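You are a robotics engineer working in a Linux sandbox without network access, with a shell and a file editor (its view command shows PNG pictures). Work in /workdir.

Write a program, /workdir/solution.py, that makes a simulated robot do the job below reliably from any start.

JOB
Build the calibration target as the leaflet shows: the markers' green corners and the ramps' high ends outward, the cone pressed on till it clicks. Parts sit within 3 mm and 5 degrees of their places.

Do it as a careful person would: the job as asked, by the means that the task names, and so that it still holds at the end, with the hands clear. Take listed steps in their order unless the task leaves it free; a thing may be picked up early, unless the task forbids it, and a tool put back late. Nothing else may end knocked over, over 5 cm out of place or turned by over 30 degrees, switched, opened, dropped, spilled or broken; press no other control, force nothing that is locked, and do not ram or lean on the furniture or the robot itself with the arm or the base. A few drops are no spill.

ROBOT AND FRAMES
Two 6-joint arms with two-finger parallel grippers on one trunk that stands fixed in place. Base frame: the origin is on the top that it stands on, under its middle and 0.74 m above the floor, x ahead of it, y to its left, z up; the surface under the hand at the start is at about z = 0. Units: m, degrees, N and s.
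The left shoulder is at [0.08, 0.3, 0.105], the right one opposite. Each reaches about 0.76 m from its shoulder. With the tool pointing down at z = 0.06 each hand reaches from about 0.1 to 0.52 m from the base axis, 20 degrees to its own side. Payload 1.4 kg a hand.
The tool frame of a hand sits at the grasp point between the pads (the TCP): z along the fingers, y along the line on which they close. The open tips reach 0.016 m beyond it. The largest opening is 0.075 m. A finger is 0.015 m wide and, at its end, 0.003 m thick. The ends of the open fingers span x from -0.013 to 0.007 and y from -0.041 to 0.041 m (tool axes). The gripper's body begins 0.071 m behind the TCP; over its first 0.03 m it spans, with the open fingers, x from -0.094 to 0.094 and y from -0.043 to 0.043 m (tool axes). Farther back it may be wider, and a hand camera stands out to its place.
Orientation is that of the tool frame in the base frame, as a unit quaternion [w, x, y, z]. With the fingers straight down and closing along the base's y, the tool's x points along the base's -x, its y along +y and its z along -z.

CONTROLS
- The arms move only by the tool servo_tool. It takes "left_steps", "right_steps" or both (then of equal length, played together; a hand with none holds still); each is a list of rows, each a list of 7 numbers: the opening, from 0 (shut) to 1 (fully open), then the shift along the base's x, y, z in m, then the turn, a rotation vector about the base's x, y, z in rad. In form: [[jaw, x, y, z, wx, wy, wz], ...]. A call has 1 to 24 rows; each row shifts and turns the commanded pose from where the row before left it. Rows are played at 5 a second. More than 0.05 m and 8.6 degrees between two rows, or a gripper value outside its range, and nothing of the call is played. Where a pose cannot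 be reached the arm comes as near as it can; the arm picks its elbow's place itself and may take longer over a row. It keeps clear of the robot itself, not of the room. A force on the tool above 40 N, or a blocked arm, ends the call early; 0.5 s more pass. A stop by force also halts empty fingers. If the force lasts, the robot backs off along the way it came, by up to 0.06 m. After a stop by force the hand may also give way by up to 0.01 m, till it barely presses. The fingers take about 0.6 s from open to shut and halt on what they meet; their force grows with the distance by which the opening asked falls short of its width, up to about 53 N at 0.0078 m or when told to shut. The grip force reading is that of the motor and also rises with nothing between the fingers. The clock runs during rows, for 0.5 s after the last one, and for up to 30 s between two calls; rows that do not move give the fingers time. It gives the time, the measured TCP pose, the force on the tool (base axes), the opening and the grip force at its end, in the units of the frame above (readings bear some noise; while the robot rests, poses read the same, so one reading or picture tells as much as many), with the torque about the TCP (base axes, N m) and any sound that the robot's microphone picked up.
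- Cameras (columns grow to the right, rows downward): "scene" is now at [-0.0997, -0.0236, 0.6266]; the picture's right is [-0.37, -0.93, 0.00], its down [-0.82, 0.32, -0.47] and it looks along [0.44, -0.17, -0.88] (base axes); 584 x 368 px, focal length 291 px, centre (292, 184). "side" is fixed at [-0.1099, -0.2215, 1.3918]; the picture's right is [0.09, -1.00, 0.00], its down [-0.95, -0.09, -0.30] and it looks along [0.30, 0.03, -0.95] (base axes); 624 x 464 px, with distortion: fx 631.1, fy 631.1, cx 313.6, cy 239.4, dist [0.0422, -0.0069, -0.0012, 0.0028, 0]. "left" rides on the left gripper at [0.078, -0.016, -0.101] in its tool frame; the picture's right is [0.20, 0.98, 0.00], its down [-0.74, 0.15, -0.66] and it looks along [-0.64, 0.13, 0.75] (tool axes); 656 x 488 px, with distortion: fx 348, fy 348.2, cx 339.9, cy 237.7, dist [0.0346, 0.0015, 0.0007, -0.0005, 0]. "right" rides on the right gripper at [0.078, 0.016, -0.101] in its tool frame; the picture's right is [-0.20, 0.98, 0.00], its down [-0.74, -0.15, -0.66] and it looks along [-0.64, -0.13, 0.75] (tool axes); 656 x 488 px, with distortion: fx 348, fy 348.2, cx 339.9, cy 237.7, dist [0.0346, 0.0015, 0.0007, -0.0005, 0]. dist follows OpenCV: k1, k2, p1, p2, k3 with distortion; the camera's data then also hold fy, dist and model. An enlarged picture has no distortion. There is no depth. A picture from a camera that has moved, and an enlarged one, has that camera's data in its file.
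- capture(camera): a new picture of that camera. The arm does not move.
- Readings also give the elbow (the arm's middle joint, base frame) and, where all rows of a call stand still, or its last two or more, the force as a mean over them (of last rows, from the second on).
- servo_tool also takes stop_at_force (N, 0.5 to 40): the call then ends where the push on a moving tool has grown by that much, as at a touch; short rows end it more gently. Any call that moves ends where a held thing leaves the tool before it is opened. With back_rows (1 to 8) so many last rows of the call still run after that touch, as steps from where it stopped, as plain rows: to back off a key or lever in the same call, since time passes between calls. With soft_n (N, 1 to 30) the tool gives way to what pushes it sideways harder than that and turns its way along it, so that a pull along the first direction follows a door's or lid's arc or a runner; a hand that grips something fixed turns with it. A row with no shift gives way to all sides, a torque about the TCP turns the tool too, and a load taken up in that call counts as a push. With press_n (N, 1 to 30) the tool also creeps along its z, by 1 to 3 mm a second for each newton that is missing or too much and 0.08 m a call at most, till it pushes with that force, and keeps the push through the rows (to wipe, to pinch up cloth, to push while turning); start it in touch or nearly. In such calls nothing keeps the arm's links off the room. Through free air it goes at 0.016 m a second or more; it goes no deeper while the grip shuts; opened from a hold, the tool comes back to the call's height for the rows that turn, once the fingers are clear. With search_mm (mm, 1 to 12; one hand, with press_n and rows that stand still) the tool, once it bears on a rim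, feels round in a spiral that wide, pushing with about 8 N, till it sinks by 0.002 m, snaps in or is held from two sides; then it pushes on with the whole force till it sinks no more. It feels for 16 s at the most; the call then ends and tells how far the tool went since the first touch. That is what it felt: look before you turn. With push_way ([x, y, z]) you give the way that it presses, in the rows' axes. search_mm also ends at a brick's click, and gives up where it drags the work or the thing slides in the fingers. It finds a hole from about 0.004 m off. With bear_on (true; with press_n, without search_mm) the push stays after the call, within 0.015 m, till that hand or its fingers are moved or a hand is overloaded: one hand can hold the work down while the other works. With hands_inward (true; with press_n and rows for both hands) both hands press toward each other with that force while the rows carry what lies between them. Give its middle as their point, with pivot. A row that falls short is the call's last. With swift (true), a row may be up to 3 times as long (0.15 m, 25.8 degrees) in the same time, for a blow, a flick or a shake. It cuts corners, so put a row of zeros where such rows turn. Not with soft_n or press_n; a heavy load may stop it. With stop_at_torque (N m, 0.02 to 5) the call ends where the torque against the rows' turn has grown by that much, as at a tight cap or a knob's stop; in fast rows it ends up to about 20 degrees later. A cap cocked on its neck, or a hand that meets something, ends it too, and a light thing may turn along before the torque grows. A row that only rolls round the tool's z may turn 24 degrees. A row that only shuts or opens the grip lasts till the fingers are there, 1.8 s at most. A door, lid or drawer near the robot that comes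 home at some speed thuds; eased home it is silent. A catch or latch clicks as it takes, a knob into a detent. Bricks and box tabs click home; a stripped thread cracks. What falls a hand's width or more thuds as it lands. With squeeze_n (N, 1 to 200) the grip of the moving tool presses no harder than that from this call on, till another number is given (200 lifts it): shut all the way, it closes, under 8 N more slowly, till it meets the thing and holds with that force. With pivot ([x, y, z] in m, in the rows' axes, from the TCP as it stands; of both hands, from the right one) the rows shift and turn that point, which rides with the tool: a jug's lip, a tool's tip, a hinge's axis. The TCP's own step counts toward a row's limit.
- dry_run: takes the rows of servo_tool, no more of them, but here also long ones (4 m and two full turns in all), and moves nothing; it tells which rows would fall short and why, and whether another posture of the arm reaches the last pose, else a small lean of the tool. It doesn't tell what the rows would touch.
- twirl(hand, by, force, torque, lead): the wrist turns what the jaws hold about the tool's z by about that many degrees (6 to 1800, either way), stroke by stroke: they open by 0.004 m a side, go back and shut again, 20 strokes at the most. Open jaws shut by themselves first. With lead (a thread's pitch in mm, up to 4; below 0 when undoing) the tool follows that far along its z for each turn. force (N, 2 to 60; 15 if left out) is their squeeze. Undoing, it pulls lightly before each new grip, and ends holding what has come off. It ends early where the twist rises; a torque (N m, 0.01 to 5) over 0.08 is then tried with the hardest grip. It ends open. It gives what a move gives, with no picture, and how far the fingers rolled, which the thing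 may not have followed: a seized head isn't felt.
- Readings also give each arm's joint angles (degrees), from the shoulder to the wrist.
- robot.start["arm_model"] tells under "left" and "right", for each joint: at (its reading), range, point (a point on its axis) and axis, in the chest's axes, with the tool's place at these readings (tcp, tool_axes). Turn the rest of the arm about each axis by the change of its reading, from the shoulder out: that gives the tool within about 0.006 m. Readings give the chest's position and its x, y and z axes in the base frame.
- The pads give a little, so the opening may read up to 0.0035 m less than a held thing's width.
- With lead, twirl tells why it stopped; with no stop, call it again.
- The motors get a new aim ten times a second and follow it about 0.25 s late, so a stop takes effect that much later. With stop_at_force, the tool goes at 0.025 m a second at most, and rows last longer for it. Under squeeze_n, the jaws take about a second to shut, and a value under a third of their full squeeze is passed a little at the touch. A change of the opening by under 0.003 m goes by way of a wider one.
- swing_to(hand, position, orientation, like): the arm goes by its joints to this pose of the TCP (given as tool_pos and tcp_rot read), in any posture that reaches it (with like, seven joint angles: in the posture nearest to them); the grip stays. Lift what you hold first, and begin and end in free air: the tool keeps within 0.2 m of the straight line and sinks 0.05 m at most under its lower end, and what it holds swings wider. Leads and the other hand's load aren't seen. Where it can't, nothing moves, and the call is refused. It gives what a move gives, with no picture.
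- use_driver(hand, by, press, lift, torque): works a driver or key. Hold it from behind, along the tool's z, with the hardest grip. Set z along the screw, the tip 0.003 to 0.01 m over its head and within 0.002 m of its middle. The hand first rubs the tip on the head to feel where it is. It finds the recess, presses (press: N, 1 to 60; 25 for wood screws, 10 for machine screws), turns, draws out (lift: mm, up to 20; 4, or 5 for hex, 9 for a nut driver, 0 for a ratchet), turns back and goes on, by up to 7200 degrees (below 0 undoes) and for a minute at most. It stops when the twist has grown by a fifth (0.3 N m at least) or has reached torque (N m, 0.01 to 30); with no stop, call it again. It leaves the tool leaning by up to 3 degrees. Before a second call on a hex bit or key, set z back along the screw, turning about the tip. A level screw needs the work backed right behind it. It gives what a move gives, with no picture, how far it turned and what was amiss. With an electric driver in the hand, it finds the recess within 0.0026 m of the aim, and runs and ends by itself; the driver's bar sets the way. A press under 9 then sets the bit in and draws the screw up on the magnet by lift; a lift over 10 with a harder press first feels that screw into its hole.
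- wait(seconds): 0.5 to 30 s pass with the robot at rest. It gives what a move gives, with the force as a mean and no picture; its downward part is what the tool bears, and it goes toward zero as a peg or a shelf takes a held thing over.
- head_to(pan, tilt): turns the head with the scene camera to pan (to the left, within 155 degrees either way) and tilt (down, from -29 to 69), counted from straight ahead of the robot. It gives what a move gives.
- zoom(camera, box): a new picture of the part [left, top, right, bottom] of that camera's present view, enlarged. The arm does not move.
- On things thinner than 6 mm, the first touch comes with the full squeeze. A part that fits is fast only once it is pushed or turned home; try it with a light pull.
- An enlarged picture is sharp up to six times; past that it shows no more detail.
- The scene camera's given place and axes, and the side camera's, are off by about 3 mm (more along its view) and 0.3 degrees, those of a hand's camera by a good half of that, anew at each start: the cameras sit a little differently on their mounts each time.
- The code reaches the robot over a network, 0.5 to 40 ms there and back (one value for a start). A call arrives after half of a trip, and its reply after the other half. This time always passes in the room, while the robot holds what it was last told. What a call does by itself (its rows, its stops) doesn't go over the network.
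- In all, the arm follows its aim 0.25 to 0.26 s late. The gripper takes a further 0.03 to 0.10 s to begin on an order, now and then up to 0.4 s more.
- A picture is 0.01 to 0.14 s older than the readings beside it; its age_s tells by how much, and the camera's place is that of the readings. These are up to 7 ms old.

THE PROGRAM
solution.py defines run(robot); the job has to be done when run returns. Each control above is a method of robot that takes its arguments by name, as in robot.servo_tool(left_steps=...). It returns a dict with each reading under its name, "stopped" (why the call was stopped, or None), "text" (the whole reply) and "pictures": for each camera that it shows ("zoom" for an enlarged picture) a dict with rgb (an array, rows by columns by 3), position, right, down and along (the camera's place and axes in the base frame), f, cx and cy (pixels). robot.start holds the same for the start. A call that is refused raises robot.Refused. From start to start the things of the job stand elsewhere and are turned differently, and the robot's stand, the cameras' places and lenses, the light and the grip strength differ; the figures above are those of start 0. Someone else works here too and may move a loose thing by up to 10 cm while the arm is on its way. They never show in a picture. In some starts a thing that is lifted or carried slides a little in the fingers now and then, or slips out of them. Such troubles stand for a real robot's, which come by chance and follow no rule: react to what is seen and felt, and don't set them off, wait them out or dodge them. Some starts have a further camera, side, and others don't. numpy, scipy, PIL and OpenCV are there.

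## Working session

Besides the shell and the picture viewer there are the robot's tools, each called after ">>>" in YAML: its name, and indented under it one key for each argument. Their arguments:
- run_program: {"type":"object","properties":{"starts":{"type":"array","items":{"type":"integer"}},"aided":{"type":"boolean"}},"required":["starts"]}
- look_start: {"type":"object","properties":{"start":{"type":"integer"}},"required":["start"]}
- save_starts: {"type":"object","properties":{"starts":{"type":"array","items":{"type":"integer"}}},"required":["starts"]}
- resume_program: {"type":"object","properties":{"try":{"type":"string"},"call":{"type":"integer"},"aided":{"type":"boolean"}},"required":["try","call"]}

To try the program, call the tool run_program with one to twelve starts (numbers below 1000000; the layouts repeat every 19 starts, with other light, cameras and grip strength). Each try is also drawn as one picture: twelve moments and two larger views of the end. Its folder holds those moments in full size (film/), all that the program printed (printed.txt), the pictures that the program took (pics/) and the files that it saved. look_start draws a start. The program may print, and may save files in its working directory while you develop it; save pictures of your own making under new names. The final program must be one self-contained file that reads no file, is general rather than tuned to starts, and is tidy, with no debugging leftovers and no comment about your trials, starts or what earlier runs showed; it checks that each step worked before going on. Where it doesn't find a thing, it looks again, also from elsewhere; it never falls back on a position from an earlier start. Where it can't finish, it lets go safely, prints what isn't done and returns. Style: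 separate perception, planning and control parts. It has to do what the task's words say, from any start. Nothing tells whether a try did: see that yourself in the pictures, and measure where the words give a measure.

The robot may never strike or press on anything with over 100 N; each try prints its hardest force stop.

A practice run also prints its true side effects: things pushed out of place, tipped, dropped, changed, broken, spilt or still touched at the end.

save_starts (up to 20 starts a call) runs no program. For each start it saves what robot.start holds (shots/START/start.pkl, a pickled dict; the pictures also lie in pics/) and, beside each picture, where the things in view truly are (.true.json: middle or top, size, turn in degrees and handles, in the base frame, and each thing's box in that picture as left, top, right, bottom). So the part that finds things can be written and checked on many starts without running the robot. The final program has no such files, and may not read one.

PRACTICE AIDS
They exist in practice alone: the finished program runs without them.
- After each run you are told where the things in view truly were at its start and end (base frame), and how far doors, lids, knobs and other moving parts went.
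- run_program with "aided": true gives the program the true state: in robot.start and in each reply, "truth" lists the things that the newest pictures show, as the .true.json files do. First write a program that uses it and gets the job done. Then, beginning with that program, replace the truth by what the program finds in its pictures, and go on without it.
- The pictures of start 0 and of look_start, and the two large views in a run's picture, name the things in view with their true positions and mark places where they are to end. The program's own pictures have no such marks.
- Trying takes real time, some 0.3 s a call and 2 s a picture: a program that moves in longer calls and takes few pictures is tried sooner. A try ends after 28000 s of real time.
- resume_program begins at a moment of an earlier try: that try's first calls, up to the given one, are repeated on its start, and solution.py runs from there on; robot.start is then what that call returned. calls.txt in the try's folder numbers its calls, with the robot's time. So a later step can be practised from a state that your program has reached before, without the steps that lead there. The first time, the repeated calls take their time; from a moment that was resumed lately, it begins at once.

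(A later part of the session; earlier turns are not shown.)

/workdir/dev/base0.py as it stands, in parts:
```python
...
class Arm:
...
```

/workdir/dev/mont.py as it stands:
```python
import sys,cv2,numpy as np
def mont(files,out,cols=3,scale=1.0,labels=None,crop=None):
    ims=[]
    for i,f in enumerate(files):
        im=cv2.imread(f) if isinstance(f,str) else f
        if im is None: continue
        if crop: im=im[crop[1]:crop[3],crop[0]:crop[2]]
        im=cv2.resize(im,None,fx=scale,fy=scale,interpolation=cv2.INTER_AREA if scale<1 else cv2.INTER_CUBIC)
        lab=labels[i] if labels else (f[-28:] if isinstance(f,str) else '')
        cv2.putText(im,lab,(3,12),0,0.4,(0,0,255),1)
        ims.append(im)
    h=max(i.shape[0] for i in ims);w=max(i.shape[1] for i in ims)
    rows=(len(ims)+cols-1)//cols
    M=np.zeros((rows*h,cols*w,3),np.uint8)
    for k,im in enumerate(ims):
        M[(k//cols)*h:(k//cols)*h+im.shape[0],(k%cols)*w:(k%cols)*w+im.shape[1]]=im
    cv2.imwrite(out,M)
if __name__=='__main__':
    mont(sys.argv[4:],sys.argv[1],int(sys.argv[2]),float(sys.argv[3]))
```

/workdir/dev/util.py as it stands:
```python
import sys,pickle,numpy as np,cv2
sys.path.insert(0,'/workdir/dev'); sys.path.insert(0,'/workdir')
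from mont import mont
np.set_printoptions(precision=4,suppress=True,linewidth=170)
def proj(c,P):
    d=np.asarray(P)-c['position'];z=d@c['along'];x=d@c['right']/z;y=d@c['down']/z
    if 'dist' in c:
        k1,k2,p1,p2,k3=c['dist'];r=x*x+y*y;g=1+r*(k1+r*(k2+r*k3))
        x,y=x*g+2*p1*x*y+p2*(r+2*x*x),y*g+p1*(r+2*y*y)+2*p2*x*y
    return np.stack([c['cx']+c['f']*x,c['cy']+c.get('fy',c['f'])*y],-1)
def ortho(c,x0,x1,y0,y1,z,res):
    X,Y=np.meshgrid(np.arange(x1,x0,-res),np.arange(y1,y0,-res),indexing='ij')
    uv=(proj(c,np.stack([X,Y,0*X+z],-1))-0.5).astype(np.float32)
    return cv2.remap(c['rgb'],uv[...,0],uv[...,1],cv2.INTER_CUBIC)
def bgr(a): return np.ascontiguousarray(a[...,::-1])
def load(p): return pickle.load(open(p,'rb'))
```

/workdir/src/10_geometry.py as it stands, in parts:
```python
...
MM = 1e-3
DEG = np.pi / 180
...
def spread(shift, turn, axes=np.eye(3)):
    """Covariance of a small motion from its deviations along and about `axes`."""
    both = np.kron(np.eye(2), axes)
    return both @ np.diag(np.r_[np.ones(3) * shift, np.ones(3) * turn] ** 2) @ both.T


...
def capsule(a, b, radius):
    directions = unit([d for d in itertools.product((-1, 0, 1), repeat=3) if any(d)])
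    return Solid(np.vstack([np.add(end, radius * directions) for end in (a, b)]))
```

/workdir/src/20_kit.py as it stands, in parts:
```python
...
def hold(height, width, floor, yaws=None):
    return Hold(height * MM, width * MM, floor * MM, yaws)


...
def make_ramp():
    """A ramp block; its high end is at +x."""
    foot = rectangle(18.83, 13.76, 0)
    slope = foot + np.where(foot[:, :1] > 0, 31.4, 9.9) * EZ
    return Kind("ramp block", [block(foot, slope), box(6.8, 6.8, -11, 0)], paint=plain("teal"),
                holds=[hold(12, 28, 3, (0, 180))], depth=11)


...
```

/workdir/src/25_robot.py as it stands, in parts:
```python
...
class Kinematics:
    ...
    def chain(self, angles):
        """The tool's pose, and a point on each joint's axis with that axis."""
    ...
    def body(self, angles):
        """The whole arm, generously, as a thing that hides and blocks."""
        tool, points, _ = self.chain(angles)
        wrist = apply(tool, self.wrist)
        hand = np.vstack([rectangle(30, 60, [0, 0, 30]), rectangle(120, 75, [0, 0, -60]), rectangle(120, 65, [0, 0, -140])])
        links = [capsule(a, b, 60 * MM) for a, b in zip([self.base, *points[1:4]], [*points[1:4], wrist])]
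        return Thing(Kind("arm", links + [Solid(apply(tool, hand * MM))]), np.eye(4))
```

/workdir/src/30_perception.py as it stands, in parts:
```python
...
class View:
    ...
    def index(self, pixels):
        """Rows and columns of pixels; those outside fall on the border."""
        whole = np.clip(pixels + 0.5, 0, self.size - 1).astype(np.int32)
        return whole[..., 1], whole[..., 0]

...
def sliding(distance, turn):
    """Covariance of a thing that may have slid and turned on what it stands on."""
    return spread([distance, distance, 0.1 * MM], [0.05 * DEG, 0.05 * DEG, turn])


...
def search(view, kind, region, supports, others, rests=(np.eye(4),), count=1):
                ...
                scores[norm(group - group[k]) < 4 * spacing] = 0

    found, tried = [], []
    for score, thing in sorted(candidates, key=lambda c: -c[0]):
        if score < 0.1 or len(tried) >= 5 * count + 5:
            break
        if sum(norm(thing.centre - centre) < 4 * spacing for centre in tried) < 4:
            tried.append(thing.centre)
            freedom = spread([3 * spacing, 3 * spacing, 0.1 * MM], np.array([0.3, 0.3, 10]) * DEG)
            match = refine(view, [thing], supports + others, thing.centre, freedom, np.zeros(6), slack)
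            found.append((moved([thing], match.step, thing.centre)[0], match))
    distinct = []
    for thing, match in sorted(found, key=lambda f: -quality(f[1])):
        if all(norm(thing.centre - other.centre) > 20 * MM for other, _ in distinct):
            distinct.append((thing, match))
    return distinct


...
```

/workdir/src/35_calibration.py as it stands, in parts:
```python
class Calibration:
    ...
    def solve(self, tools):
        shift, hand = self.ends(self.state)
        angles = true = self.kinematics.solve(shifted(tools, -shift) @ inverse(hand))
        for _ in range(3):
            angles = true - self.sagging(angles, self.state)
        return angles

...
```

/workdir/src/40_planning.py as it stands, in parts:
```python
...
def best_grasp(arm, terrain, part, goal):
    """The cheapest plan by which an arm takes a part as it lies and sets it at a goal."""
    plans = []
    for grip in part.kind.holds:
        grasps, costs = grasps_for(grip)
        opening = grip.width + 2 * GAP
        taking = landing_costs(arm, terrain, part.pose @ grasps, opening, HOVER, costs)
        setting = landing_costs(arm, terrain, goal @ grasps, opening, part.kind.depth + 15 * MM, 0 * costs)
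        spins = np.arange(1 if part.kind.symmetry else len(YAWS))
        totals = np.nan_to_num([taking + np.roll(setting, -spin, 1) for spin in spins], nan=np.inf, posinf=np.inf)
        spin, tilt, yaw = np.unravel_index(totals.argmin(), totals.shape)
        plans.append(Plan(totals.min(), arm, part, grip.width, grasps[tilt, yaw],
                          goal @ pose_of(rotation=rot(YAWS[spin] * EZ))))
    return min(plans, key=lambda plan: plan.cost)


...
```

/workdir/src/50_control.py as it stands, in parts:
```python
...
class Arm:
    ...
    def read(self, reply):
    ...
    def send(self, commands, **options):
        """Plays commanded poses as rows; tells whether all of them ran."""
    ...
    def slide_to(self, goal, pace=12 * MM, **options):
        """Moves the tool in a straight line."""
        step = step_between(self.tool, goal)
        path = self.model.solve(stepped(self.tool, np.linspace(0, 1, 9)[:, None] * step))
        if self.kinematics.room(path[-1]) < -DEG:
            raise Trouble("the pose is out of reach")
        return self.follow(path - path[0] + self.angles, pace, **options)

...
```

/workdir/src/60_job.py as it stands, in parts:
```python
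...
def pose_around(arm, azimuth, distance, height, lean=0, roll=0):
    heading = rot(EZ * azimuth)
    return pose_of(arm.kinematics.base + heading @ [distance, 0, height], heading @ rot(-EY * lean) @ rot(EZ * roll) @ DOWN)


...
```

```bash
    lag = arm.kinematics.solve(arm.command) - arm.motors
    e = step_between(arm.model.tool(path[-1]), arm.tool) / UNITS
    note('    move', np.round(norm(step_between(*arm.model.tool(path[[0, -1]]))[:3]) / MM, 1), 'err', e, 'dq', (arm.angles - path[-1]) / DEG, ''.join('-0+'[int(x) + 1] for x in d))
    _S['moves'].append(dict(n=_S['n'], side=arm.side, start=path[0], goal=path[-1], d=d, lag=lag, motors=arm.motors, bias=arm.friction.bias, band=arm.friction.band))
def note_bench(b):
    _S['bench'] = b; _S['world'] = pose_of([0.285, -0.2, 0]) @ inverse(b.plate.pose)
    for t in b.things(): note('thing', t.kind.name, (_S['world'] @ t.pose)[:3, 3], np.round(rotvec((_S['world'] @ t.pose)[:3, :3]) / DEG, 1))
    note('plate', b.plate.pose[:3, 3], rotvec(b.plate.pose[:3, :3]) / DEG)
def note_truth(arm):
    if not _S['truth'] or not arm.held: return
    t = Thing(arm.held.kind, _S['world'] @ arm.load().pose)
    c = [x for x in _S['truth'] if norm(np.array(x['centre']) - t.centre) < 0.02]
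    if c:
        x = min(c, key=lambda x: norm(np.array(x['centre']) - t.centre))
        note('  TRUTH', x['name'], 'mine-true', np.round((t.centre - x['centre']) / MM, 1), 'tilt', x.get('tilt'), np.round(angle_between(t.pose[:3, 2], EZ) / DEG, 1), 'yaw', x.get('yaw'), np.round(np.arctan2(-t.pose[1, 0], -t.pose[0, 0]) / DEG, 1), x['centre'])
def note_plan(p, seat):
    tool = p.part.pose @ p.grasp
    note('PLAN', getattr(seat, 'name', seat), p.arm.side, 'cost', p.cost, 'from', p.part.pose[:3, 3], 'tilt', round(np.arcsin(-p.grasp[2, 0]) / DEG), 'q', p.arm.model.solve(tool) / DEG, p.arm.model.solve(p.goal @ p.grasp) / DEG, 'real', round(_time.time() - _S['t0']))
class _Rec:
    def __init__(s, r): s.r = r; s.start = r.start; s.Refused = r.Refused
    def __getattr__(s, name):
        def call(**k):
            _S['n'] += 1
            r = getattr(s.r, name)(**k)
            _S['t'] = r.get('time', _S['t']); _S['truth'] = r.get('truth', _S['truth'])
            extra = {a: b for a, b in r.items() if not (a.startswith(('left_', 'right_', 'chest', 'head')) or 'joints allow' in a or a in ('text', 'time', 'truth', 'pictures')) and b}
            if extra and name not in ('capture', 'zoom'): note('REPLY', extra)
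            return r
        return call
_run = run
def run(robot):
    try: _run(_Rec(robot))
    except BaseException:
        note(_tb.format_exc()); print(_tb.format_exc()[-300:])
    note('END real', round(_time.time() - _S['t0']), 'cpu', round(_time.process_time()))
    _pickle.dump({**{k: _S[k] for k in ('moves', 'fixes', 'world', 'views')}, 'start': {k: v for k, v in robot.start.items() if k != 'pictures'}}, open('log.pkl', 'wb'))
EOF
cat > dev/build.py <<'EOF'
import glob,sys
final=len(sys.argv)>1 and sys.argv[1]=='final'
s='\n\n\n'.join(open(f).read().strip('\n') for f in sorted(glob.glob('/workdir/src/*.py')))+'\n'
if final: s=''.join(l for l in s.splitlines(True) if not l.rstrip().endswith('#D'))
else:
    s+='\n\n'+open('/workdir/dev/devwrap.py').read()
    for f in sys.argv[1:]: s+='\n'+open(f).read()
compile(s,'solution.py','exec');open('/workdir/solution.py','w').write(s);print(len(s.splitlines()),'lines')
EOF
cat >> dev/lib.py <<'EOF'
exec(compile(open('/workdir/dev/devwrap.py').read(),'devwrap','exec'),globals())
_S['log']=sys.stdout
def note_view(*a): pass
EOF
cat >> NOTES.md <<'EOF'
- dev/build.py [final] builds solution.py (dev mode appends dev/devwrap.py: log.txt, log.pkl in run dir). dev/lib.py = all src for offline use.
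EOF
cat > dev/t_plan.py <<'EOF'
import sys,time;sys.path.insert(0,'dev')
from lib import *
import lib
class R: pass
st=int(sys.argv[1])
r=R();r.start=load(f'shots/{st%19}/start.pkl');L=load(f'runs/005_start{st}/log.pkl')
job=Job(r);b=job.bench
b.camera.turn_to=lambda p:View(L['whole']);b.camera.look=lambda p,d:b.camera.corrected(L['mos'])
for a in job.arms:
    az,d=PARKING[a.side];a.angles=a.model.solve(pose_around(a,az*DEG,d,0.16,15*DEG));print(a.angles/DEG)
bodies=[a.body for a in job.arms]
b.find_parts(bodies,b.find_fixtures(bodies));note_bench(b)
for step in STEPS:
    while seats:=[s for s in step if s not in b.seated]:
        t0=time.time();p=job.choose(seats);note_plan(p,seats[0]);t1=time.time();a=p.arm
        a.width=a.opening=p.width+2*GAP
        path=travel_path(a,job.terrain(a),a.points(),shifted(p.part.pose@p.grasp,HOVER*EZ));a.angles=path[-1]
        b.parts.remove(p.part);a.held=Thing(p.part.kind,inverse(p.grasp))
        path=travel_path(a,job.terrain(a),a.points(),shifted(p.goal@p.grasp,(p.part.kind.depth+15*MM)*EZ));a.angles=path[-1]
        b.seated[seats[0]]=Thing(p.part.kind,p.goal);a.held=None;print('times',round(t1-t0,1),round(time.time()-t1,1))
EOF
python3 dev/t_plan.py 21 | grep -v search
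```

```text
[-120.0015    6.697    88.822    69.4811   89.9996   -0.0015]
[-24.9908  -6.3859 101.9394  69.4465  90.0024   0.0089]
0 0s thing base plate [0.285 -0.2 0.] [0. 0. 0.]
0 0s thing post tray [0.2525 0.0852 -0.0007] [-0.1 -0.3 -0.1]
0 0s thing block tray [0.262 -0.4959 0.0005] [-0.6 0.6 179.80]
0 0s thing spindle stand [0.3655 0.0149 0.] [-0.1 -0.3 -0.1]
0 0s thing leaflet [0.5441 -0.2035 0.0017] [0. -0.2 -16.80]
0 0s thing red ball post [0.2829 0.0273 0.0175] [-0.1 -0.3 -0.1]
0 0s thing red ball post [0.2829 0.0854 0.0174] [-0.1 -0.4 -0.1]
0 0s thing blue ball post [0.2829 0.1435 0.0174] [-0.1 -0.4 -0.1]
0 0s thing blue ball post [0.2228 0.0855 0.0171] [-0.2 -0.3 -0.1]
0 0s thing yellow ball post [0.2227 0.0274 0.0172] [-0.1 -0.4 -0.1]
0 0s thing yellow ball post [0.223 0.1436 0.017] [-0.1 -0.4 -0.1]
0 0s thing ramp block [0.2982 -0.4959 0.0188] [0.3 -0.2 -179.60]
0 0s thing corner marker [0.2979 -0.5658 0.0193] [-0.1 -0.3 0.]
0 0s thing corner marker [0.2263 -0.4261 0.0178] [-0.2 -0.2 89.90]
0 0s thing corner marker [0.2984 -0.426 0.0183] [-0.5 0.1 179.90]
0 0s thing corner marker [0.2261 -0.4962 0.0183] [-0.4 0. 179.80]
0 0s thing cone [0.4101 0.0988 0.0001] [-0.1 -0.3 -0.1]
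0 0s thing large step disc [0.4055 -0.5397 0.0014] [-0.2 -0.3 -0.1]
0 0s thing medium step disc [0.4764 0.06 0.0005] [-0.1 -0.4 -0.1]
0 0s thing small step disc [0.3944 -0.3817 0.001] [-0.1 -0.3 -0.1]
0 0s thing spindle [0.3655 0.015 0.018] [-0.2 -0.2 -0.1]
0 0s plate [0.2892 -0.2003 -0.] [0.1209 0.3146 0.1186]
0 0s costs [[0.98]]
0 0s PLAN spindle at row 0, column 0 right cost 0.98 from [0.3694 0.0149 0.018] tilt 10 q [45.49 39.66 65.72 64.71 90.08 0.49] [23.59 -3.27 120.66 52.92 88.64 -6.39] real 40
0 0s path height 0.112 detour 0
0 0s path height 0.102 detour 0
times 0.4 0.3
0 0s costs [[0.6809]]
0 0s PLAN large step disc at row 0, column 0 right cost 0.6809 from [0.4105 -0.5397 -0.] tilt 10 q [-34.24 36.51 79.82 53.65 89.28 -4.18] [23.61 -2.22 123.62 48.90 88.64 -6.37] real 40
0 0s path height 0.1032 detour 1
0 0s path height 0.1232 detour 0
times 0.3 0.5
0 0s costs [[2.92]]
0 0s PLAN medium step disc at row 0, column 0 right cost 2.92 from [0.4801 0.0601 0.] tilt 30 q [40.16 47.56 64.14 38.33 87.61 -4.21] [25.41 -22.69 139.65 33.69 94.91 9.05] real 41
0 0s path height 0.0534 detour 0
0 0s path height 0.1234 detour 0
times 0.3 0.4
0 0s costs [[1.05]]
0 0s PLAN small step disc at row 0, column 0 right cost 1.05 from [0.3991 -0.3818 0.] tilt 5 q [-13.66 25.01 98.03 51.94 90.12 1.33] [23.96 1.27 114.87 59.13 89.23 -6.12] real 42
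0 0s path height 0.1229 detour 0
0 0s path height 0.1229 detour 0
times 0.3 0.4
0 0s costs [[4.35]]
0 0s PLAN cone at row 0, column 0 right cost 4.35 from [0.4137 0.0988 -0.] tilt 25 q [47.60 48.03 61.77 45.70 84.81 -11.27] [22.13 -18.85 130.30 44.01 86.42 -7.15] real 42
0 0s path height 0.1235 detour 0
0 0s path height 0.1235 detour 0
times 0.3 0.5
0 0s costs [[0.93 1.38] [0.95 1.38]]
0 0s PLAN red ball post at row 1, column -1 right cost 0.93 from [0.2868 0.027 0.018] tilt 10 q [55.40 28.11 76.17 65.74 89.22 -4.53] [8.40 4.33 105.15 60.88 88.67 -6.59] real 44
0 0s path height 0.1415 detour 0
0 0s path height 0.136 detour 0
times 1.0 0.3
0 0s costs [[1.30 2.19] [1.21 2.09]]
0 0s PLAN yellow ball post at row -1, column -1 right cost 1.30 from [0.2266 0.027 0.018] tilt 10 q [63.40 22.10 94.02 54.07 88.07 -11.44] [10.96 -20.12 135.01 57.80 96.34 40.43] real 45
0 0s path height 0.1464 detour 0
0 0s path height 0.1464 detour 0
times 1.2 0.4
0 0s costs [[2.82 1.55] [2.35 1.43]]
0 0s PLAN blue ball post at row 1, column 0 right cost 1.55 from [0.2266 0.0851 0.018] tilt 10 q [66.86 33.72 72.08 64.36 88.65 -8.03] [20.38 7.81 105.73 58.98 83.41 -39.28] real 47
0 0s path height 0.1266 detour 0
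0 0s path height 0.1161 detour 0.5
times 1.1 0.4
0 0s costs [[1.38]]
0 0s PLAN red ball post at row 1, column 1 right cost 1.38 from [0.2867 0.0851 0.018] tilt 15 q [59.52 35.12 65.56 64.26 89.90 -0.47] [28.57 7.64 101.64 55.94 89.35 -1.43] real 48
0 0s path height 0.1461 detour 0
0 0s path height 0.1359 detour 0
times 0.3 0.3
0 0s costs [[2.02]]
0 0s PLAN yellow ball post at row -1, column 0 right cost 2.02 from [0.2266 0.1432 0.0181] tilt 20 q [71.32 41.74 63.71 63.10 106.59 54.65] [32.82 -23.84 137.92 49.11 100.39 31.19] real 48
0 0s path height 0.1459 detour 0
0 0s path height 0.106 detour 0
times 0.4 0.4
0 0s costs [[2.16]]
0 0s PLAN blue ball post at row -1, column 1 right cost 2.16 from [0.2865 0.1432 0.0181] tilt 25 q [63.16 37.36 68.23 49.40 91.36 2.85] [44.38 -22.26 133.66 44.44 95.70 13.10] real 49
0 0s path height 0.1262 detour 0
0 0s path height 0.1156 detour 0
times 0.3 0.3
0 0s costs [[12.04 100.00 0.77 1.24] [0.6035 2.09 8.60 4.07] [0.95 2.13 2.05 2.16] [1.06 0.97 0.89 1.38]]
0 0s PLAN corner marker at row 1, column 2 right cost 0.77 from [0.3032 -0.4263 0.0178] tilt 5 q [-32.32 6.12 118.09 53.17 94.18 57.55] [40.12 24.03 93.15 59.76 85.88 -49.87] real 51
0 0s path height 0.1212 detour 0.5
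0 0s path height 0.1403 detour 1
times 1.6 0.6
0 0s costs [[0.6035 2.09 4.07] [0.95 2.13 2.16] [1.06 0.97 1.38]]
0 0s PLAN corner marker at row -1, column 2 right cost 0.6035 from [0.303 -0.5661 0.0184] tilt 5 q [-44.54 24.92 93.66 57.94 86.48 -44.56] [54.64 7.12 114.85 54.04 86.77 -35.35] real 53
0 0s path height 0.1303 detour 1
0 0s path height 0.0809 detour 1
times 1.1 0.5
0 0s costs [[100.00] [3.44]]/workdir/src/40_planning.py:77: RuntimeWarning: invalid value encountered in multiply
  setting = landing_costs(arm, terrain, goal @ grasps, opening, part.kind.depth + 15 * MM, 0 * costs)
Traceback (most recent call last):
  File "/workdir/dev/t_plan.py", line 15, in <module>
    t0=time.time();p=job.choose(seats);note_plan(p,seats[0]);t1=time.time();a=p.arm
                     ~~~~~~~~~~^^^^^^^
  File "/workdir/src/60_job.py", line 68, in choose
    raise Trouble(f"no grasp takes the {kind.name} to its place")
lib.Trouble: no grasp takes the ramp block to its place
```

```bash
cd /workdir && python3 - <<'EOF'
import re
def sub(f,a,b):
    s=open(f).read();assert a in s,a;open(f,'w').write(s.replace(a,b))
sub('src/30_perception.py','''            freedom = spread([3 * spacing, 3 * spacing, 0.1 * MM], np.array([0.3, 0.3, 10]) * DEG)
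''','''            freedom = sliding(3 * spacing, 10 * DEG)
''')
sub('src/30_perception.py','[distance, distance, 0.1 * MM], [0.05 * DEG, 0.05 * DEG, turn]','[distance, distance, 0.01 * MM], [0.005 * DEG, 0.005 * DEG, turn]')
sub('src/20_kit.py','holds=[hold(12, 28, 3, (0, 180))]','holds=[hold(12, 28, 3, (0, 180)), hold(7.5, 38, 2, (90, 270))]')
sub('src/40_planning.py','0 * costs)','np.zeros(costs.shape))')
sub('src/40_planning.py','np.nan_to_num([taking + np.roll(setting, -spin, 1) for spin in spins], nan=np.inf, posinf=np.inf)','np.array([taking + np.roll(setting, -spin, 1) for spin in spins])')
sub('src/25_robot.py','capsule(a, b, 60 * MM)','capsule(a, b, 50 * MM)')
EOF
cat > dev/sub.py <<'EOF'
def sub(f,a,b):
    import glob
    f=glob.glob(f'/workdir/src/{f}*')[0] if not '/' in f else f
    s=open(f).read();assert s.count(a)==1,(s.count(a),a);open(f,'w').write(s.replace(a,b))
def between(f,a,b,new):
    import glob
    f=glob.glob(f'/workdir/src/{f}*')[0] if not '/' in f else f
    s=open(f).read();assert s.count(a)==1,(s.count(a),a);i=s.index(a);j=s.index(b,i+1) if b else len(s);open(f,'w').write(s[:i]+new+s[j:])
EOF
python3 dev/t_plan.py 21 | egrep 'thing|search ramp|plate|PLAN (ramp|corner)|tight|Error|Trouble' | cut -c1-200; python3 dev/build.py
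```

```text
0 0s search ramp block [[[0.2328 -0.5677 0.018] 0.88] [[0.3053 -0.4972 0.018] 0.83] [[0.3086 -0.5181 0.018] 0.3203]]
0 0s thing base plate [0.285 -0.2 0.] [0. 0. 0.]
0 0s thing post tray [0.252 0.0853 -0.] [-0. -0. 0.]
0 0s thing block tray [0.262 -0.496 0.] [-0. -0. -0.]
0 0s thing spindle stand [0.3655 0.0151 0.] [-0. -0. -0.1]
0 0s thing leaflet [0.5424 -0.2028 0.] [-0. -0. -16.80]
0 0s thing red ball post [0.2825 0.0274 0.018] [-0. -0. -0.1]
0 0s thing red ball post [0.2825 0.0855 0.018] [-0. -0. -0.1]
0 0s thing blue ball post [0.2824 0.1436 0.018] [-0. -0. -0.1]
0 0s thing blue ball post [0.2223 0.0856 0.018] [-0. -0. -0.1]
0 0s thing yellow ball post [0.2223 0.0275 0.018] [-0. -0. -0.1]
0 0s thing yellow ball post [0.2224 0.1436 0.018] [-0. -0. -0.1]
0 0s thing ramp block [0.226 -0.5668 0.018] [-0. -0. 89.90]
0 0s thing ramp block [0.2986 -0.4964 0.018] [0. -0. -179.50]
0 0s thing corner marker [0.2985 -0.5668 0.018] [-0. -0. -0.1]
0 0s thing corner marker [0.2261 -0.4261 0.018] [-0. -0. 90.00]
0 0s thing corner marker [0.2985 -0.4262 0.018] [-0. 0. 180.00]
0 0s thing corner marker [0.2261 -0.4964 0.018] [-0. 0. 179.80]
0 0s thing cone [0.4101 0.0991 0.] [-0. -0. -0.1]
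0 0s thing large step disc [0.4063 -0.5405 0.] [-0. -0. -0.1]
0 0s thing medium step disc [0.4768 0.0603 0.] [-0. -0. -0.1]
0 0s thing small step disc [0.395 -0.3821 0.] [-0. -0. -0.1]
0 0s thing spindle [0.3655 0.0153 0.018] [-0. -0. -0.1]
0 0s plate [0.2912 -0.2008 -0.] [0.0003 0.0008 0.0918]
0 0s PLAN corner marker at row 1, column 2 right cost 1.24 from [0.2328 -0.4974 0.018] tilt 5 q [-52.46 4.83 119.47 51.74 93.05 37.55] [40.02 24.11 93.03 59.65 86.17 -49.97] real 51
0 0s PLAN corner marker at row -1, column 2 right cost 0.6023 from [0.3053 -0.5676 0.018] tilt 5 q [-44.46 25.46 92.95 58.02 86.50 -44.37] [54.49 7.23 114.87 53.83 87.09 -35.50] real 53
0 0s PLAN ramp block at row 0, column 2 right cost 2.67 from [0.2328 -0.5677 0.018] tilt 25 q [-62.95 6.40 118.09 43.56 67.88 -60.65] [47.82 2.27 121.05 39.26 108.22 44.91] real 55
0 0s PLAN corner marker at row 1, column -2 right cost 2.04 from [0.305 -0.427 0.018] tilt 15 q [-27.81 -0.21 124.44 42.44 83.05 -27.04] [-4.13 6.80 114.59 59.74 75.04 -94.37] real 57
0 0s PLAN corner marker at row -1, column -2 right cost 0.96 from [0.2327 -0.427 0.018] tilt 5 q [-32.40 -5.36 129.61 51.53 87.32 -32.37] [3.45 -20.00 138.77 60.94 85.01 -86.62] real 57
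0 0s PLAN ramp block at row 0, column -2 right cost 2.67 from [0.3053 -0.4972 0.018] tilt 20 q [-41.18 5.23 118.95 40.62 76.84 -39.96] [-8.96 -4.65 126.36 61.56 70.26 -99.62] real 58
1546 lines
```

>>> run_program:
  starts: [0,21]
  aided: true

```text
start 0: the program ran to its end; ended at 75 s after 39 calls; force stops 0; side effects: ct spindle is still touched; picture: runs/006_start0/film.png
truly, at the start (base frame, m): medium ball post middle [0.282, 0.143, 0.044], turned -90.0 degrees; short ball post middle [0.222, 0.027, 0.034], turned -90.0 degrees; short ball post middle [0.222, 0.143, 0.034], turned -90.0 degrees; tall ball post middle [0.282, 0.027, 0.054], turned -90.0 degrees; medium ball post middle [0.222, 0.085, 0.044], turned -90.0 degrees; tall ball post middle [0.282, 0.085, 0.054], turned -90.0 degrees; corner marker middle [0.226, -0.425, 0.02], turned -90.0 degrees; corner marker middle [0.226, -0.495, 0.02], turned 0.0 degrees; corner marker middle [0.298, -0.425, 0.02], turned 0.0 degrees; corner marker middle [0.298, -0.565, 0.02], turned 180.0 degrees; ramp block middle [0.226, -0.565, 0.029], turned -90.0 degrees; ramp block middle [0.298, -0.495, 0.029], turned 0.0 degrees; steel spindle middle [0.365, 0.015, 0.038], turned -90.0 degrees; large step disc middle [0.475, -0.472, 0.006], turned -115.0 degrees; medium step disc middle [0.396, 0.099, 0.006], turned -107.0 degrees; small step disc middle [0.398, -0.431, 0.006], turned -107.0 degrees
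truly, at the end (base frame, m): medium ball post middle [0.282, 0.143, 0.044], turned -90.0 degrees; short ball post middle [0.222, 0.027, 0.034], turned -90.0 degrees; short ball post middle [0.222, 0.143, 0.034], turned -90.0 degrees; tall ball post middle [0.282, 0.027, 0.054], turned -90.0 degrees; medium ball post middle [0.222, 0.085, 0.044], turned -90.0 degrees; tall ball post middle [0.282, 0.085, 0.054], turned -90.0 degrees; corner marker middle [0.226, -0.425, 0.02], turned -90.0 degrees; corner marker middle [0.226, -0.495, 0.02], turned 0.0 degrees; corner marker middle [0.298, -0.425, 0.02], turned 0.0 degrees; corner marker middle [0.298, -0.565, 0.02], turned 180.0 degrees; ramp block middle [0.226, -0.565, 0.029], turned -90.0 degrees; ramp block middle [0.298, -0.495, 0.029], turned 0.0 degrees; steel spindle middle [0.366, 0.015, 0.073], turned -90.0 degrees; large step disc middle [0.475, -0.472, 0.006], turned -115.0 degrees; medium step disc middle [0.396, 0.099, 0.006], turned -107.0 degrees; small step disc middle [0.398, -0.431, 0.006], turned -107.0 degrees
 1534, in call
    r = getattr(s.r, name)(**k)
           ~~~~~~~~~~~~^^
Refused: row 12 steps farther than a row can; nothing moved

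start 21: the program ran to its end; ended at 73 s after 38 calls; force stops 0; side effects: ct spindle is still touched; picture: runs/006_start21/film.png
truly, at the start (base frame, m): medium ball post middle [0.282, 0.143, 0.044], turned -90.0 degrees; short ball post middle [0.222, 0.027, 0.034], turned -90.0 degrees; short ball post middle [0.222, 0.143, 0.034], turned -90.0 degrees; tall ball post middle [0.282, 0.027, 0.054], turned -90.0 degrees; medium ball post middle [0.222, 0.085, 0.044], turned -90.0 degrees; tall ball post middle [0.282, 0.085, 0.054], turned -90.0 degrees; corner marker middle [0.226, -0.425, 0.02], turned -90.0 degrees; corner marker middle [0.226, -0.495, 0.02], turned 0.0 degrees; corner marker middle [0.298, -0.425, 0.02], turned 0.0 degrees; corner marker middle [0.298, -0.565, 0.02], turned 180.0 degrees; ramp block middle [0.226, -0.565, 0.029], turned -90.0 degrees; ramp block middle [0.298, -0.495, 0.029], turned 0.0 degrees; steel spindle middle [0.365, 0.015, 0.038], turned -90.0 degrees; large step disc middle [0.406, -0.539, 0.006], turned -76.0 degrees; medium step disc middle [0.476, 0.06, 0.006], turned -73.0 degrees; small step disc middle [0.395, -0.381, 0.006], turned -124.0 degrees
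truly, at the end (base frame, m): medium ball post middle [0.282, 0.143, 0.044], turned -90.0 degrees; short ball post middle [0.222, 0.027, 0.034], turned -90.0 degrees; short ball post middle [0.222, 0.143, 0.034], turned -90.0 degrees; tall ball post middle [0.282, 0.027, 0.054], turned -90.0 degrees; medium ball post middle [0.222, 0.085, 0.044], turned -90.0 degrees; tall ball post middle [0.282, 0.085, 0.054], turned -90.0 degrees; corner marker middle [0.226, -0.425, 0.02], turned -90.0 degrees; corner marker middle [0.226, -0.495, 0.02], turned 0.0 degrees; corner marker middle [0.298, -0.425, 0.02], turned 0.0 degrees; corner marker middle [0.298, -0.565, 0.02], turned 180.0 degrees; ramp block middle [0.226, -0.565, 0.029], turned -90.0 degrees; ramp block middle [0.298, -0.495, 0.029], turned 0.0 degrees; steel spindle middle [0.365, 0.014, 0.071], turned -90.0 degrees; large step disc middle [0.406, -0.539, 0.006], turned -76.0 degrees; medium step disc middle [0.476, 0.06, 0.006], turned -73.0 degrees; small step disc middle [0.395, -0.381, 0.006], turned -124.0 degrees
 1534, in call
    r = getattr(s.r, name)(**k)
           ~~~~~~~~~~~~^^
Refused: row 12 steps farther than a row can; nothing moved
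```

```bash
cd /workdir && egrep -v 'thing|search' runs/006_start0/log.txt | head -48 | cut -c1-190; egrep 'see|TRUTH|closed|END' runs/006_start21/log.txt | cut -c1-190; ls runs/006_start0/pics | tail -4
```

```text
1 2s     move 61.80 err [0.63 -0.22 -2.96 -0.31 0.45 0.10] dq [0.13 0.45 0.17 -0.17 0.31 -0.05] +-+-+-
1 2s path height 0.16 detour 0
3 9s     move 539.40 err [0.41 -1.32 0.93 -0.52 -0.29 0.60] dq [-0.09 -0.05 -0.13 -0.12 -0.67 -0.54] -+---0
4 10s     move 67.50 err [0.47 0.12 -0.64 -0.04 0.08 -0.23] dq [-0.05 0.15 -0.02 -0.06 -0.11 -0.26] +-+-+-
4 10s path height 0.16 detour 0
5 12s     move 131.50 err [-1.01 2.17 0.56 0.29 -0.07 0.90] dq [-0.37 -0.15 0.02 -0.05 0.36 0.45] --+-++
16 14s plate [0.2851 -0.1967 -0.] [0.0001 -0.0002 -0.1159]
16 14s costs [[0.97]]
17 14s   not at rest [0.02 -1.50 0.87 -0.31 0.06 -0.14]
18 14s   not at rest [0.02 -1.50 0.87 -0.31 0.06 -0.14]
18 14s   see finger 2 step [-1.51 -0.33 -0.00 0.02 0.01 0.04] sd0 0.5 sd [0.26 0.27 0.27 0.12 0.09 0.12] e0.77 c1.00 s1.00
18 14s path height 0.1609 detour 0
20 52s     move 544.30 err [-2.35 -0.01 2.51 -0.10 -0.19 -0.29] dq [0.31 -0.45 -0.16 0.48 0.28 0.56] +-++++
21 52s   see base plate 21 step [-2.32 -9.84 -1.64 -0.57 1.65 2.36] sd0 35.50 sd [0.11 0.15 0.20 0.05 0.10 0.03] e0.75 c1.00 s0.27
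21 52s   see base plate 21 step [-0.25 0.12 -0.05 0.03 0.01 0.00] sd0 0.4 sd [0.09 0.12 0.15 0.03 0.07 0.02] e0.74 c1.00 s0.27
22 52s   see finger 2 step [1.43 -0.32 -0.02 -0.16 -0.01 -0.02] sd0 0.4 sd [0.17 0.31 0.27 0.09 0.12 0.12] e0.76 c1.00 s1.00
22 52s path height 0.15 detour 0
23 58s     move 121.50 err [-0.01 -1.73 -0.25 -0.06 0.38 -0.74] dq [-0.34 0.39 -0.38 0.38 0.04 0.40] -+----
24 58s   not at rest [-0.48 -0.93 0.36 -0.02 -0.01 -0.01]
24 58s   see base plate 21 step [-2.25 0.39 -1.04 -0.17 0.14 0.05] sd0 4.60 sd [0.11 0.17 0.32 0.10 0.24 0.04] e0.86 c1.00 s0.09
25 58s   not at rest [-0.38 -0.93 0.36 -0.02 -0.02 -0.01]
25 58s   see finger 2 step [1.43 0.44 -0.26 -0.07 -0.09 -0.01] sd0 0.5 sd [0.25 0.28 0.27 0.12 0.11 0.12] e0.71 c1.00 s1.00
25 58s path height 0.15 detour 0
26 62s     move 183.60 err [-0.39 1.74 -2.43 0.11 -0.14 0.51] dq [0.32 -0.02 0.57 -0.73 -0.04 -0.18] +-+--+
27 62s   see base plate 21 step [1.31 0.14 1.21 0.19 -0.06 -0.05] sd0 3.90 sd [0.07 0.11 0.15 0.04 0.09 0.03] e0.75 c1.00 s0.24
28 62s   see finger 2 step [1.03 -1.07 -0.30 -0.10 0.07 0.01] sd0 0.5 sd [0.22 0.29 0.26 0.09 0.13 0.11] e0.75 c1.00 s1.00
28 62s costs [[0.99]]
28 62s PLAN spindle at row 0, column 0 right cost 0.99 from [0.3663 0.0187 0.018] tilt 10 q [45.31 40.08 65.62 66.23 89.40 -1.92] [22.63 -3.05 120.59 54.14 90.66 5.40] real 90
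28 62s path height 0.092 detour 0
29 67s     move 154.20 err [0.75 -1.07 2.13 -0.08 -0.26 -0.30] dq [-0.08 -0.16 -0.22 0.25 0.27 0.17] ++--+-
30 67s   not at rest [-0.61 -0.62 -0.02 0.05 -0.00 -0.06]
30 67s   see base plate 3 step [0.39 2.41 1.72 0.51 -0.36 -0.19] sd0 4.50 sd [0.55 0.21 1.18 0.23 0.29 0.11] e0.88 c1.00 s0.13
30 67s   see spindle 1 step [-0.25 -0.18 0.24 0.00 0.20 -0.05] sd0 4.30 sd [0.29 0.22 0.43 0.19 0.24 3.00] e0.68 c1.00 s1.00
31 69s     move 27.30 err [1.73 0.35 0.57 -0.21 -0.44 0.21] dq [0.06 0.22 -0.50 0.11 0.43 -0.23] +-+--0
32 69s   see base plate 3 step [0.13 0.54 0.19 0.04 0.02 -0.09] sd0 1.90 sd [0.43 0.18 0.85 0.17 0.24 0.09] e0.88 c1.00 s0.14
32 69s   see spindle 1 step [-0.02 -0.03 0.05 0.03 0.07 -0.01] sd0 2.20 sd [0.24 0.18 0.28 0.15 0.20 3.00] e0.73 c1.00 s1.00
33 70s     move 6.50 err [-1.63 -0.78 -4.90 -0.10 0.36 0.08] dq [0.01 -0.02 1.16 -0.80 -0.19 -0.04] --+--+
33 70s grasp error [1.60 0.73 4.86 0.09 -0.38 -0.07]
34 71s     move 5.20 err [-0.27 -0.52 -1.91 -0.07 0.16 -0.01] dq [-0.05 0.06 0.34 -0.23 -0.06 -0.02] 00-++0
34 71s grasp error [0.27 0.51 1.90 0.07 -0.16 0.01]
35 72s     move 2.00 err [0.25 0.12 0.25 0.10 0.01 -0.21] dq [-0.05 -0.01 -0.04 -0.02 -0.05 0.17] +--+00
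35 72s grasp error [-0.25 -0.12 -0.25 -0.10 -0.01 0.21]
36 73s closed 0.0108 53.20 [-0.33 -0.21 -0.03 -0.13 0.02 0.21]
37 73s   see spindle 1 step [0.21 -0.13 -0.54 -0.23 -0.05 0.05] sd0 1.40 sd [0.29 0.08 0.40 0.15 0.29 0.49] e0.64 c1.00 s0.69
37 73s   TRUTH steel spindle mine-true [-0.70 0.2 0.6] tilt 0 0.2 yaw -90.00 -179.90 [0.366 0.015 0.038]
38 75s     move 35.00 err [0.50 0.39 -0.22 -0.03 0.01 0.09] dq [0.00 0.23 -0.33 0.13 -0.00 -0.10] 0+-+00
38 75s   TRUTH steel spindle mine-true [-0.1 0.70 0.5] tilt 0 0.3 yaw -90.00 -179.80 [0.366 0.015 0.073]
38 75s path height 0.102 detour 0
17 12s   see finger 2 step [-1.88 0.30 2.01 -0.10 -0.12 -0.08] sd0 0.5 sd [0.25 0.27 0.27 0.12 0.09 0.12] e0.75 c1.00 s1.00
20 50s   see base plate 21 step [-5.87 -3.82 0.02 0.04 1.02 0.44] sd0 35.60 sd [0.11 0.15 0.21 0.06 0.13 0.04] e0.76 c1.00 s0.23
20 50s   see base plate 21 step [-0.03 0.04 -0.02 0.01 -0.00 0.00] sd0 0.3 sd [0.09 0.12 0.15 0.04 0.09 0.03] e0.76 c1.00 s0.23
21 50s   see finger 2 step [1.50 -0.97 1.98 0.03 0.02 -0.14] sd0 0.5 sd [0.17 0.32 0.27 0.09 0.12 0.12] e0.74 c1.00 s1.00
23 56s   see base plate 21 step [-1.36 2.93 -0.75 0.08 0.11 0.18] sd0 4.50 sd [0.11 0.14 0.28 0.10 0.24 0.05] e0.83 c1.00 s0.10
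24 56s   see finger 2 step [1.88 0.26 1.85 0.00 0.01 -0.15] sd0 0.5 sd [0.24 0.28 0.26 0.11 0.10 0.11] e0.74 c1.00 s1.00
26 60s   see base plate 21 step [0.01 2.03 0.87 0.49 -0.04 -0.07] sd0 3.90 sd [0.08 0.12 0.16 0.03 0.09 0.03] e0.74 c1.00 s0.28
27 60s   see finger 2 step [0.91 -1.83 1.69 0.04 -0.00 -0.14] sd0 0.5 sd [0.23 0.30 0.25 0.09 0.13 0.11] e0.76 c1.00 s1.00
29 65s   see base plate 3 step [0.98 2.61 0.67 0.45 -0.29 -0.24] sd0 4.80 sd [0.55 0.21 1.17 0.22 0.29 0.11] e0.88 c1.00 s0.13
29 65s   see spindle 1 step [-0.07 -0.11 0.17 -0.01 0.10 -0.02] sd0 4.30 sd [0.28 0.21 0.41 0.19 0.24 3.00] e0.68 c1.00 s1.00
31 67s   see base plate 3 step [0.09 -0.08 0.01 0.04 0.05 -0.06] sd0 1.90 sd [0.45 0.17 0.83 0.17 0.23 0.10] e0.85 c1.00 s0.13
31 67s   see spindle 1 step [-0.08 -0.05 0.01 0.02 0.02 0.01] sd0 2.20 sd [0.25 0.18 0.27 0.15 0.21 3.00] e0.68 c1.00 s1.00
35 71s closed 0.0109 51.90 [-0.70 1.11 1.95 -0.08 -0.16 0.42]
36 71s   see spindle 1 step [0.65 -1.14 -1.21 -0.41 -0.38 0.17] sd0 1.40 sd [0.30 0.09 0.42 0.16 0.33 0.49] e0.66 c1.00 s0.72
36 71s   TRUTH steel spindle mine-true [-0.5 -0.1 1.20] tilt 1 0.6 yaw -90.00 179.80 [0.366 0.014 0.038]
37 73s   TRUTH steel spindle mine-true [0.3 -0.1 1.00] tilt 1 0.5 yaw -90.00 179.80 [0.365 0.014 0.071]
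38 73s END real 100 cpu 47
039_right.json
039_right.png
044_zoom.json
044_zoom.png
```

```bash
cd /workdir && python3 -c "
import sys;sys.path.insert(0,'dev')
from util import *
np.set_printoptions(precision=2,sign=' ',floatmode='fixed',linewidth=250)
D=np.pi/180
for s in (0,21):
  L=load(f'runs/006_start{s}/log.pkl')
  for m in L['moves']:
    if m['side']=='right': print(m['n'],'d',np.clip((m['goal']-m['start'])/D,-9,9),'lag',m['lag']/D,'bias',m['bias']/D,'band',m['band']/D)
"; grep -A8 '^31 ' runs/006_start21/log.txt | tail -8 | cut -c1-150; cat runs/006_start0/calls.txt | tail -22 | tr '\n' ';'
```

```text
1 d [ 0.26 -9.00  9.00 -9.00  0.37 -0.63] lag [ 0.14 -0.97  0.35 -0.22  0.04 -0.41] bias [ 0.00  0.00  0.00  0.00  0.00  0.00] band [ 0.28  0.50  0.50  0.38  0.35  0.45]
3 d [-9.00  3.60 -2.27 -1.79 -0.31  0.05] lag [-0.19  0.48 -0.36 -0.26  0.33  0.06] bias [-0.00 -0.14 -0.05  0.00 -0.02  0.01] band [ 0.28  0.58  0.46  0.37  0.33  0.44]
20 d [ 9.00 -9.00  5.43  9.00  0.68  0.54] lag [ 0.03 -0.39  0.60 -0.10  0.25 -0.11] bias [ 0.02 -0.20  0.00  0.03  0.26 -0.04] band [ 0.33  0.63  0.42  0.36  0.27  0.50]
23 d [-9.00  9.00 -6.38 -0.85 -0.26 -9.00] lag [-0.18  0.19 -0.18 -0.62 -0.18 -0.79] bias [-0.10  0.03 -0.03 -0.05  0.16 -0.09] band [ 0.42  0.57  0.55  0.18  0.30  0.30]
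26 d [ 9.00 -1.80  2.29 -0.66 -1.29  9.00] lag [-0.13 -0.46 -0.06  0.19 -0.05  0.33] bias [-0.06 -0.04  0.08 -0.23  0.24 -0.22] band [ 0.26  0.43  0.42  0.30  0.32  0.38]
29 d [ 9.00  9.00 -9.00 -3.13  0.68 -9.00] lag [ 0.08  0.53 -0.27 -0.38  0.07 -0.76] bias [-0.19 -0.05 -0.24  0.04  0.07 -0.16] band [ 0.18  0.44  0.29  0.16  0.27  0.42]
31 d [ 0.08 -0.47  6.97 -6.86 -0.46  0.02] lag [-0.01 -0.61  0.53 -0.34 -0.68 -0.58] bias [-0.15  0.12 -0.22 -0.03 -0.06 -0.23] band [ 0.20  0.49  0.23  0.18  0.19  0.46]
33 d [-0.10 -0.07  1.55 -1.30 -0.51  0.24] lag [-0.36 -0.56 -0.68  0.48 -0.29  0.34] bias [-0.17  0.00  0.05 -0.11 -0.18 -0.15] band [ 0.19  0.57  0.40  0.19  0.30  0.46]
34 d [-0.00  0.01 -1.13  0.77  0.20  0.03] lag [-0.31 -0.68 -1.06  0.60  0.21  0.37] bias [-0.16 -0.01 -0.52  0.27 -0.12 -0.11] band [ 0.19  0.58  0.23  0.12  0.27  0.47]
35 d [ 0.05 -0.06 -0.33  0.22  0.07  0.02] lag [ 0.13 -0.62 -0.93  0.58  0.19  0.19] bias [-0.17 -0.02 -0.67  0.39 -0.10 -0.09] band [ 0.19  0.59  0.34  0.19  0.29  0.47]
38 d [ 0.00  0.44 -8.70  8.26  0.00 -0.00] lag [ 0.01  0.31 -0.60  0.43  0.02  0.10] bias [-0.14 -0.03 -0.64  0.39 -0.10 -0.09] band [ 0.21  0.59  0.32  0.19  0.29  0.47]
1 d [-6.59 -9.00  9.00 -5.43 -0.65  9.00] lag [-0.15 -0.79  0.50 -0.30  0.27  0.30] bias [ 0.00  0.00  0.00  0.00  0.00  0.00] band [ 0.28  0.50  0.50  0.38  0.35  0.45]
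2 d [-9.00  3.78 -2.11 -1.87 -0.32 -0.15] lag [-0.15  0.85 -0.77 -0.37  0.04  0.42] bias [ 0.02 -0.07 -0.02  0.01 -0.01 -0.01] band [ 0.25  0.54  0.49  0.37  0.34  0.43]
19 d [ 9.00 -9.00  5.01  9.00  0.39 -0.16] lag [ 0.05 -0.23  0.31  0.37  0.47  0.13] bias [ 0.06 -0.01 -0.08 -0.02  0.10 -0.02] band [ 0.19  0.67  0.57  0.41  0.24  0.42]
22 d [-9.00  9.00 -4.92 -0.95 -0.09 -9.00] lag [-0.45  0.50 -0.37 -0.32 -0.39 -0.30] bias [-0.06  0.24 -0.12 -0.03  0.15 -0.03] band [ 0.15  0.60  0.59  0.35  0.21  0.41]
25 d [ 9.00 -0.75  1.04 -0.08 -1.01  9.00] lag [ 0.21 -0.72  0.63 -0.32 -0.31  0.32] bias [-0.07  0.07 -0.02  0.05  0.06 -0.01] band [ 0.23  0.46  0.46  0.36  0.32  0.33]
28 d [ 9.00  9.00 -9.00 -4.23  0.15 -9.00] lag [ 0.22  0.87 -0.87 -0.20  0.07 -0.27] bias [-0.04 -0.14  0.10  0.04  0.04 -0.03] band [ 0.24  0.56  0.51  0.36  0.33  0.33]
30 d [-0.03  0.07  6.20 -6.60 -0.36  0.25] lag [ 0.17  0.59  0.76 -0.87 -0.48  0.47] bias [-0.06  0.05  0.02 -0.03 -0.12  0.01] band [ 0.25  0.70  0.63  0.35  0.24  0.30]
32 d [-0.14 -0.14  1.44 -1.82 -0.20  0.11] lag [-0.39 -0.77  0.57 -0.75 -0.50  0.25] bias [-0.05 -0.00  0.04 -0.24 -0.15  0.05] band [ 0.24  0.67  0.66  0.40  0.27  0.34]
33 d [-0.09 -0.09 -0.15 -0.11 -0.07 -0.10] lag [-0.10 -0.87 -0.20 -0.75 -0.30  0.27] bias [-0.08 -0.06 -0.01 -0.27 -0.16  0.06] band [ 0.26  0.71  0.64  0.41  0.29  0.34]
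34 d [ 0.24 -0.09  0.42 -0.05  0.12 -0.10] lag [ 0.42 -0.75  0.30 -0.35  0.38  0.23] bias [-0.04 -0.09  0.22 -0.33 -0.17  0.02] band [ 0.22  0.73  0.49  0.42  0.29  0.34]
37 d [ 0.00  0.37 -8.59  8.22  0.00  0.00] lag [ 0.03  0.49 -0.56  0.24  0.02  0.03] bias [ 0.03 -0.06  0.06 -0.32 -0.08  0.02] band [ 0.27  0.72  0.41  0.42  0.35  0.34]
32 68s     move 5.60 err [-1.23 -0.43 -1.28 -0.28 0.19 -0.02] dq [0.09 0.08 0.16 0.10 0.08 0.10] --+--0
32 68s grasp error [1.22 0.40 1.27 0.27 -0.20 0.02]
33 69s     move 1.80 err [2.10 0.05 1.20 0.29 -0.10 -0.32] dq [-0.24 0.08 -0.42 0.05 -0.12 0.10] ----00
33 69s grasp error [-2.11 -0.06 -1.20 -0.29 0.10 0.32]
34 70s     move 2.40 err [0.89 -1.07 -1.32 0.13 0.06 -0.32] dq [-0.24 -0.08 0.44 -0.41 -0.12 0.10] +-+0+0
34 70s grasp error [-0.90 1.06 1.32 -0.13 -0.06 0.32]
35 71s closed 0.0109 51.90 [-0.70 1.11 1.95 -0.08 -0.16 0.42]
36 71s   not at rest [0.40 -0.81 -0.23 0.08 0.04 0.08]
17 44.4 s capture;18 44.4 s zoom;19 50.0 s servo_tool;20 51.5 s servo_tool;21 51.5 s capture;22 55.3 s zoom;23 57.9 s servo_tool;24 57.9 s capture;25 58.9 s zoom;26 62.2 s servo_tool;27 62.2 s capture;28 63.1 s zoom;29 66.6 s servo_tool;30 66.6 s capture;31 68.8 s servo_tool;32 68.8 s capture;33 70.2 s servo_tool;34 71.2 s servo_tool;35 72.1 s servo_tool;36 73.2 s servo_tool;37 73.2 s zoom;38 75.1 s servo_tool;
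```

```bash
cd /workdir && cat > dev/x_fric.py <<'EOF'
def _run(robot):
    rng=np.random.default_rng(1)
    a=Arm(robot,'right');a.slide_to(pose_around(a,0,0.3,0.17,15*DEG),25*MM);a.slide_to(pose_around(a,15*DEG,0.28,0.12,10*DEG),25*MM)
    k=a.kinematics;c0=c=k.solve(a.command);out=[];sg=np.ones(6)
    def go(d,n,tag):
        nonlocal c
        q0=a.motors
        a.send(list(k.chain(np.linspace(c,c+d,n+1)[1:])[0]));c=c+d;qs=[a.motors];F=[a.reply['right_contact_force']+a.reply['right_torque']]
        for w in (0.5,2):
            a.read(robot.wait(seconds=w));qs.append(a.motors);F.append(a.reply['right_contact_force']+a.reply['right_torque'])
        out.append(dict(tag=tag,d=d,n=n,c=c,q0=q0,qs=np.array(qs),F=np.array(F)))
    u=np.array([1,0,1,-1,0,0.])*DEG
    for n,size,reps in ((1,0.2,10),(1,1.5,3),(6,1.5,3)):
        for s in (1,-1):
            for _ in range(reps): go(u*s*size,n,'a')
    u=np.array([0,1,0,0,1,1.])*DEG
    for n,size,reps in ((1,0.2,10),(1,1.5,3),(6,1.5,3)):
        for s in (-1,1):
            for _ in range(reps): go(u*s*size,n,'b')
    for i in range(60):
        sg=np.where(rng.random(6)<0.25,-sg,sg);sg=np.where(np.abs(c-c0)>3*DEG,-np.sign(c-c0),sg)
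        go(sg*rng.choice([0,0.15,0.3,0.6,1,1.5,2.5],6)*DEG,int(rng.choice([1,3,6])),'r')
    _pickle.dump(out,open('fric.pkl','wb'))
EOF
python3 dev/build.py dev/x_fric.py
```

```text
1570 lines
```

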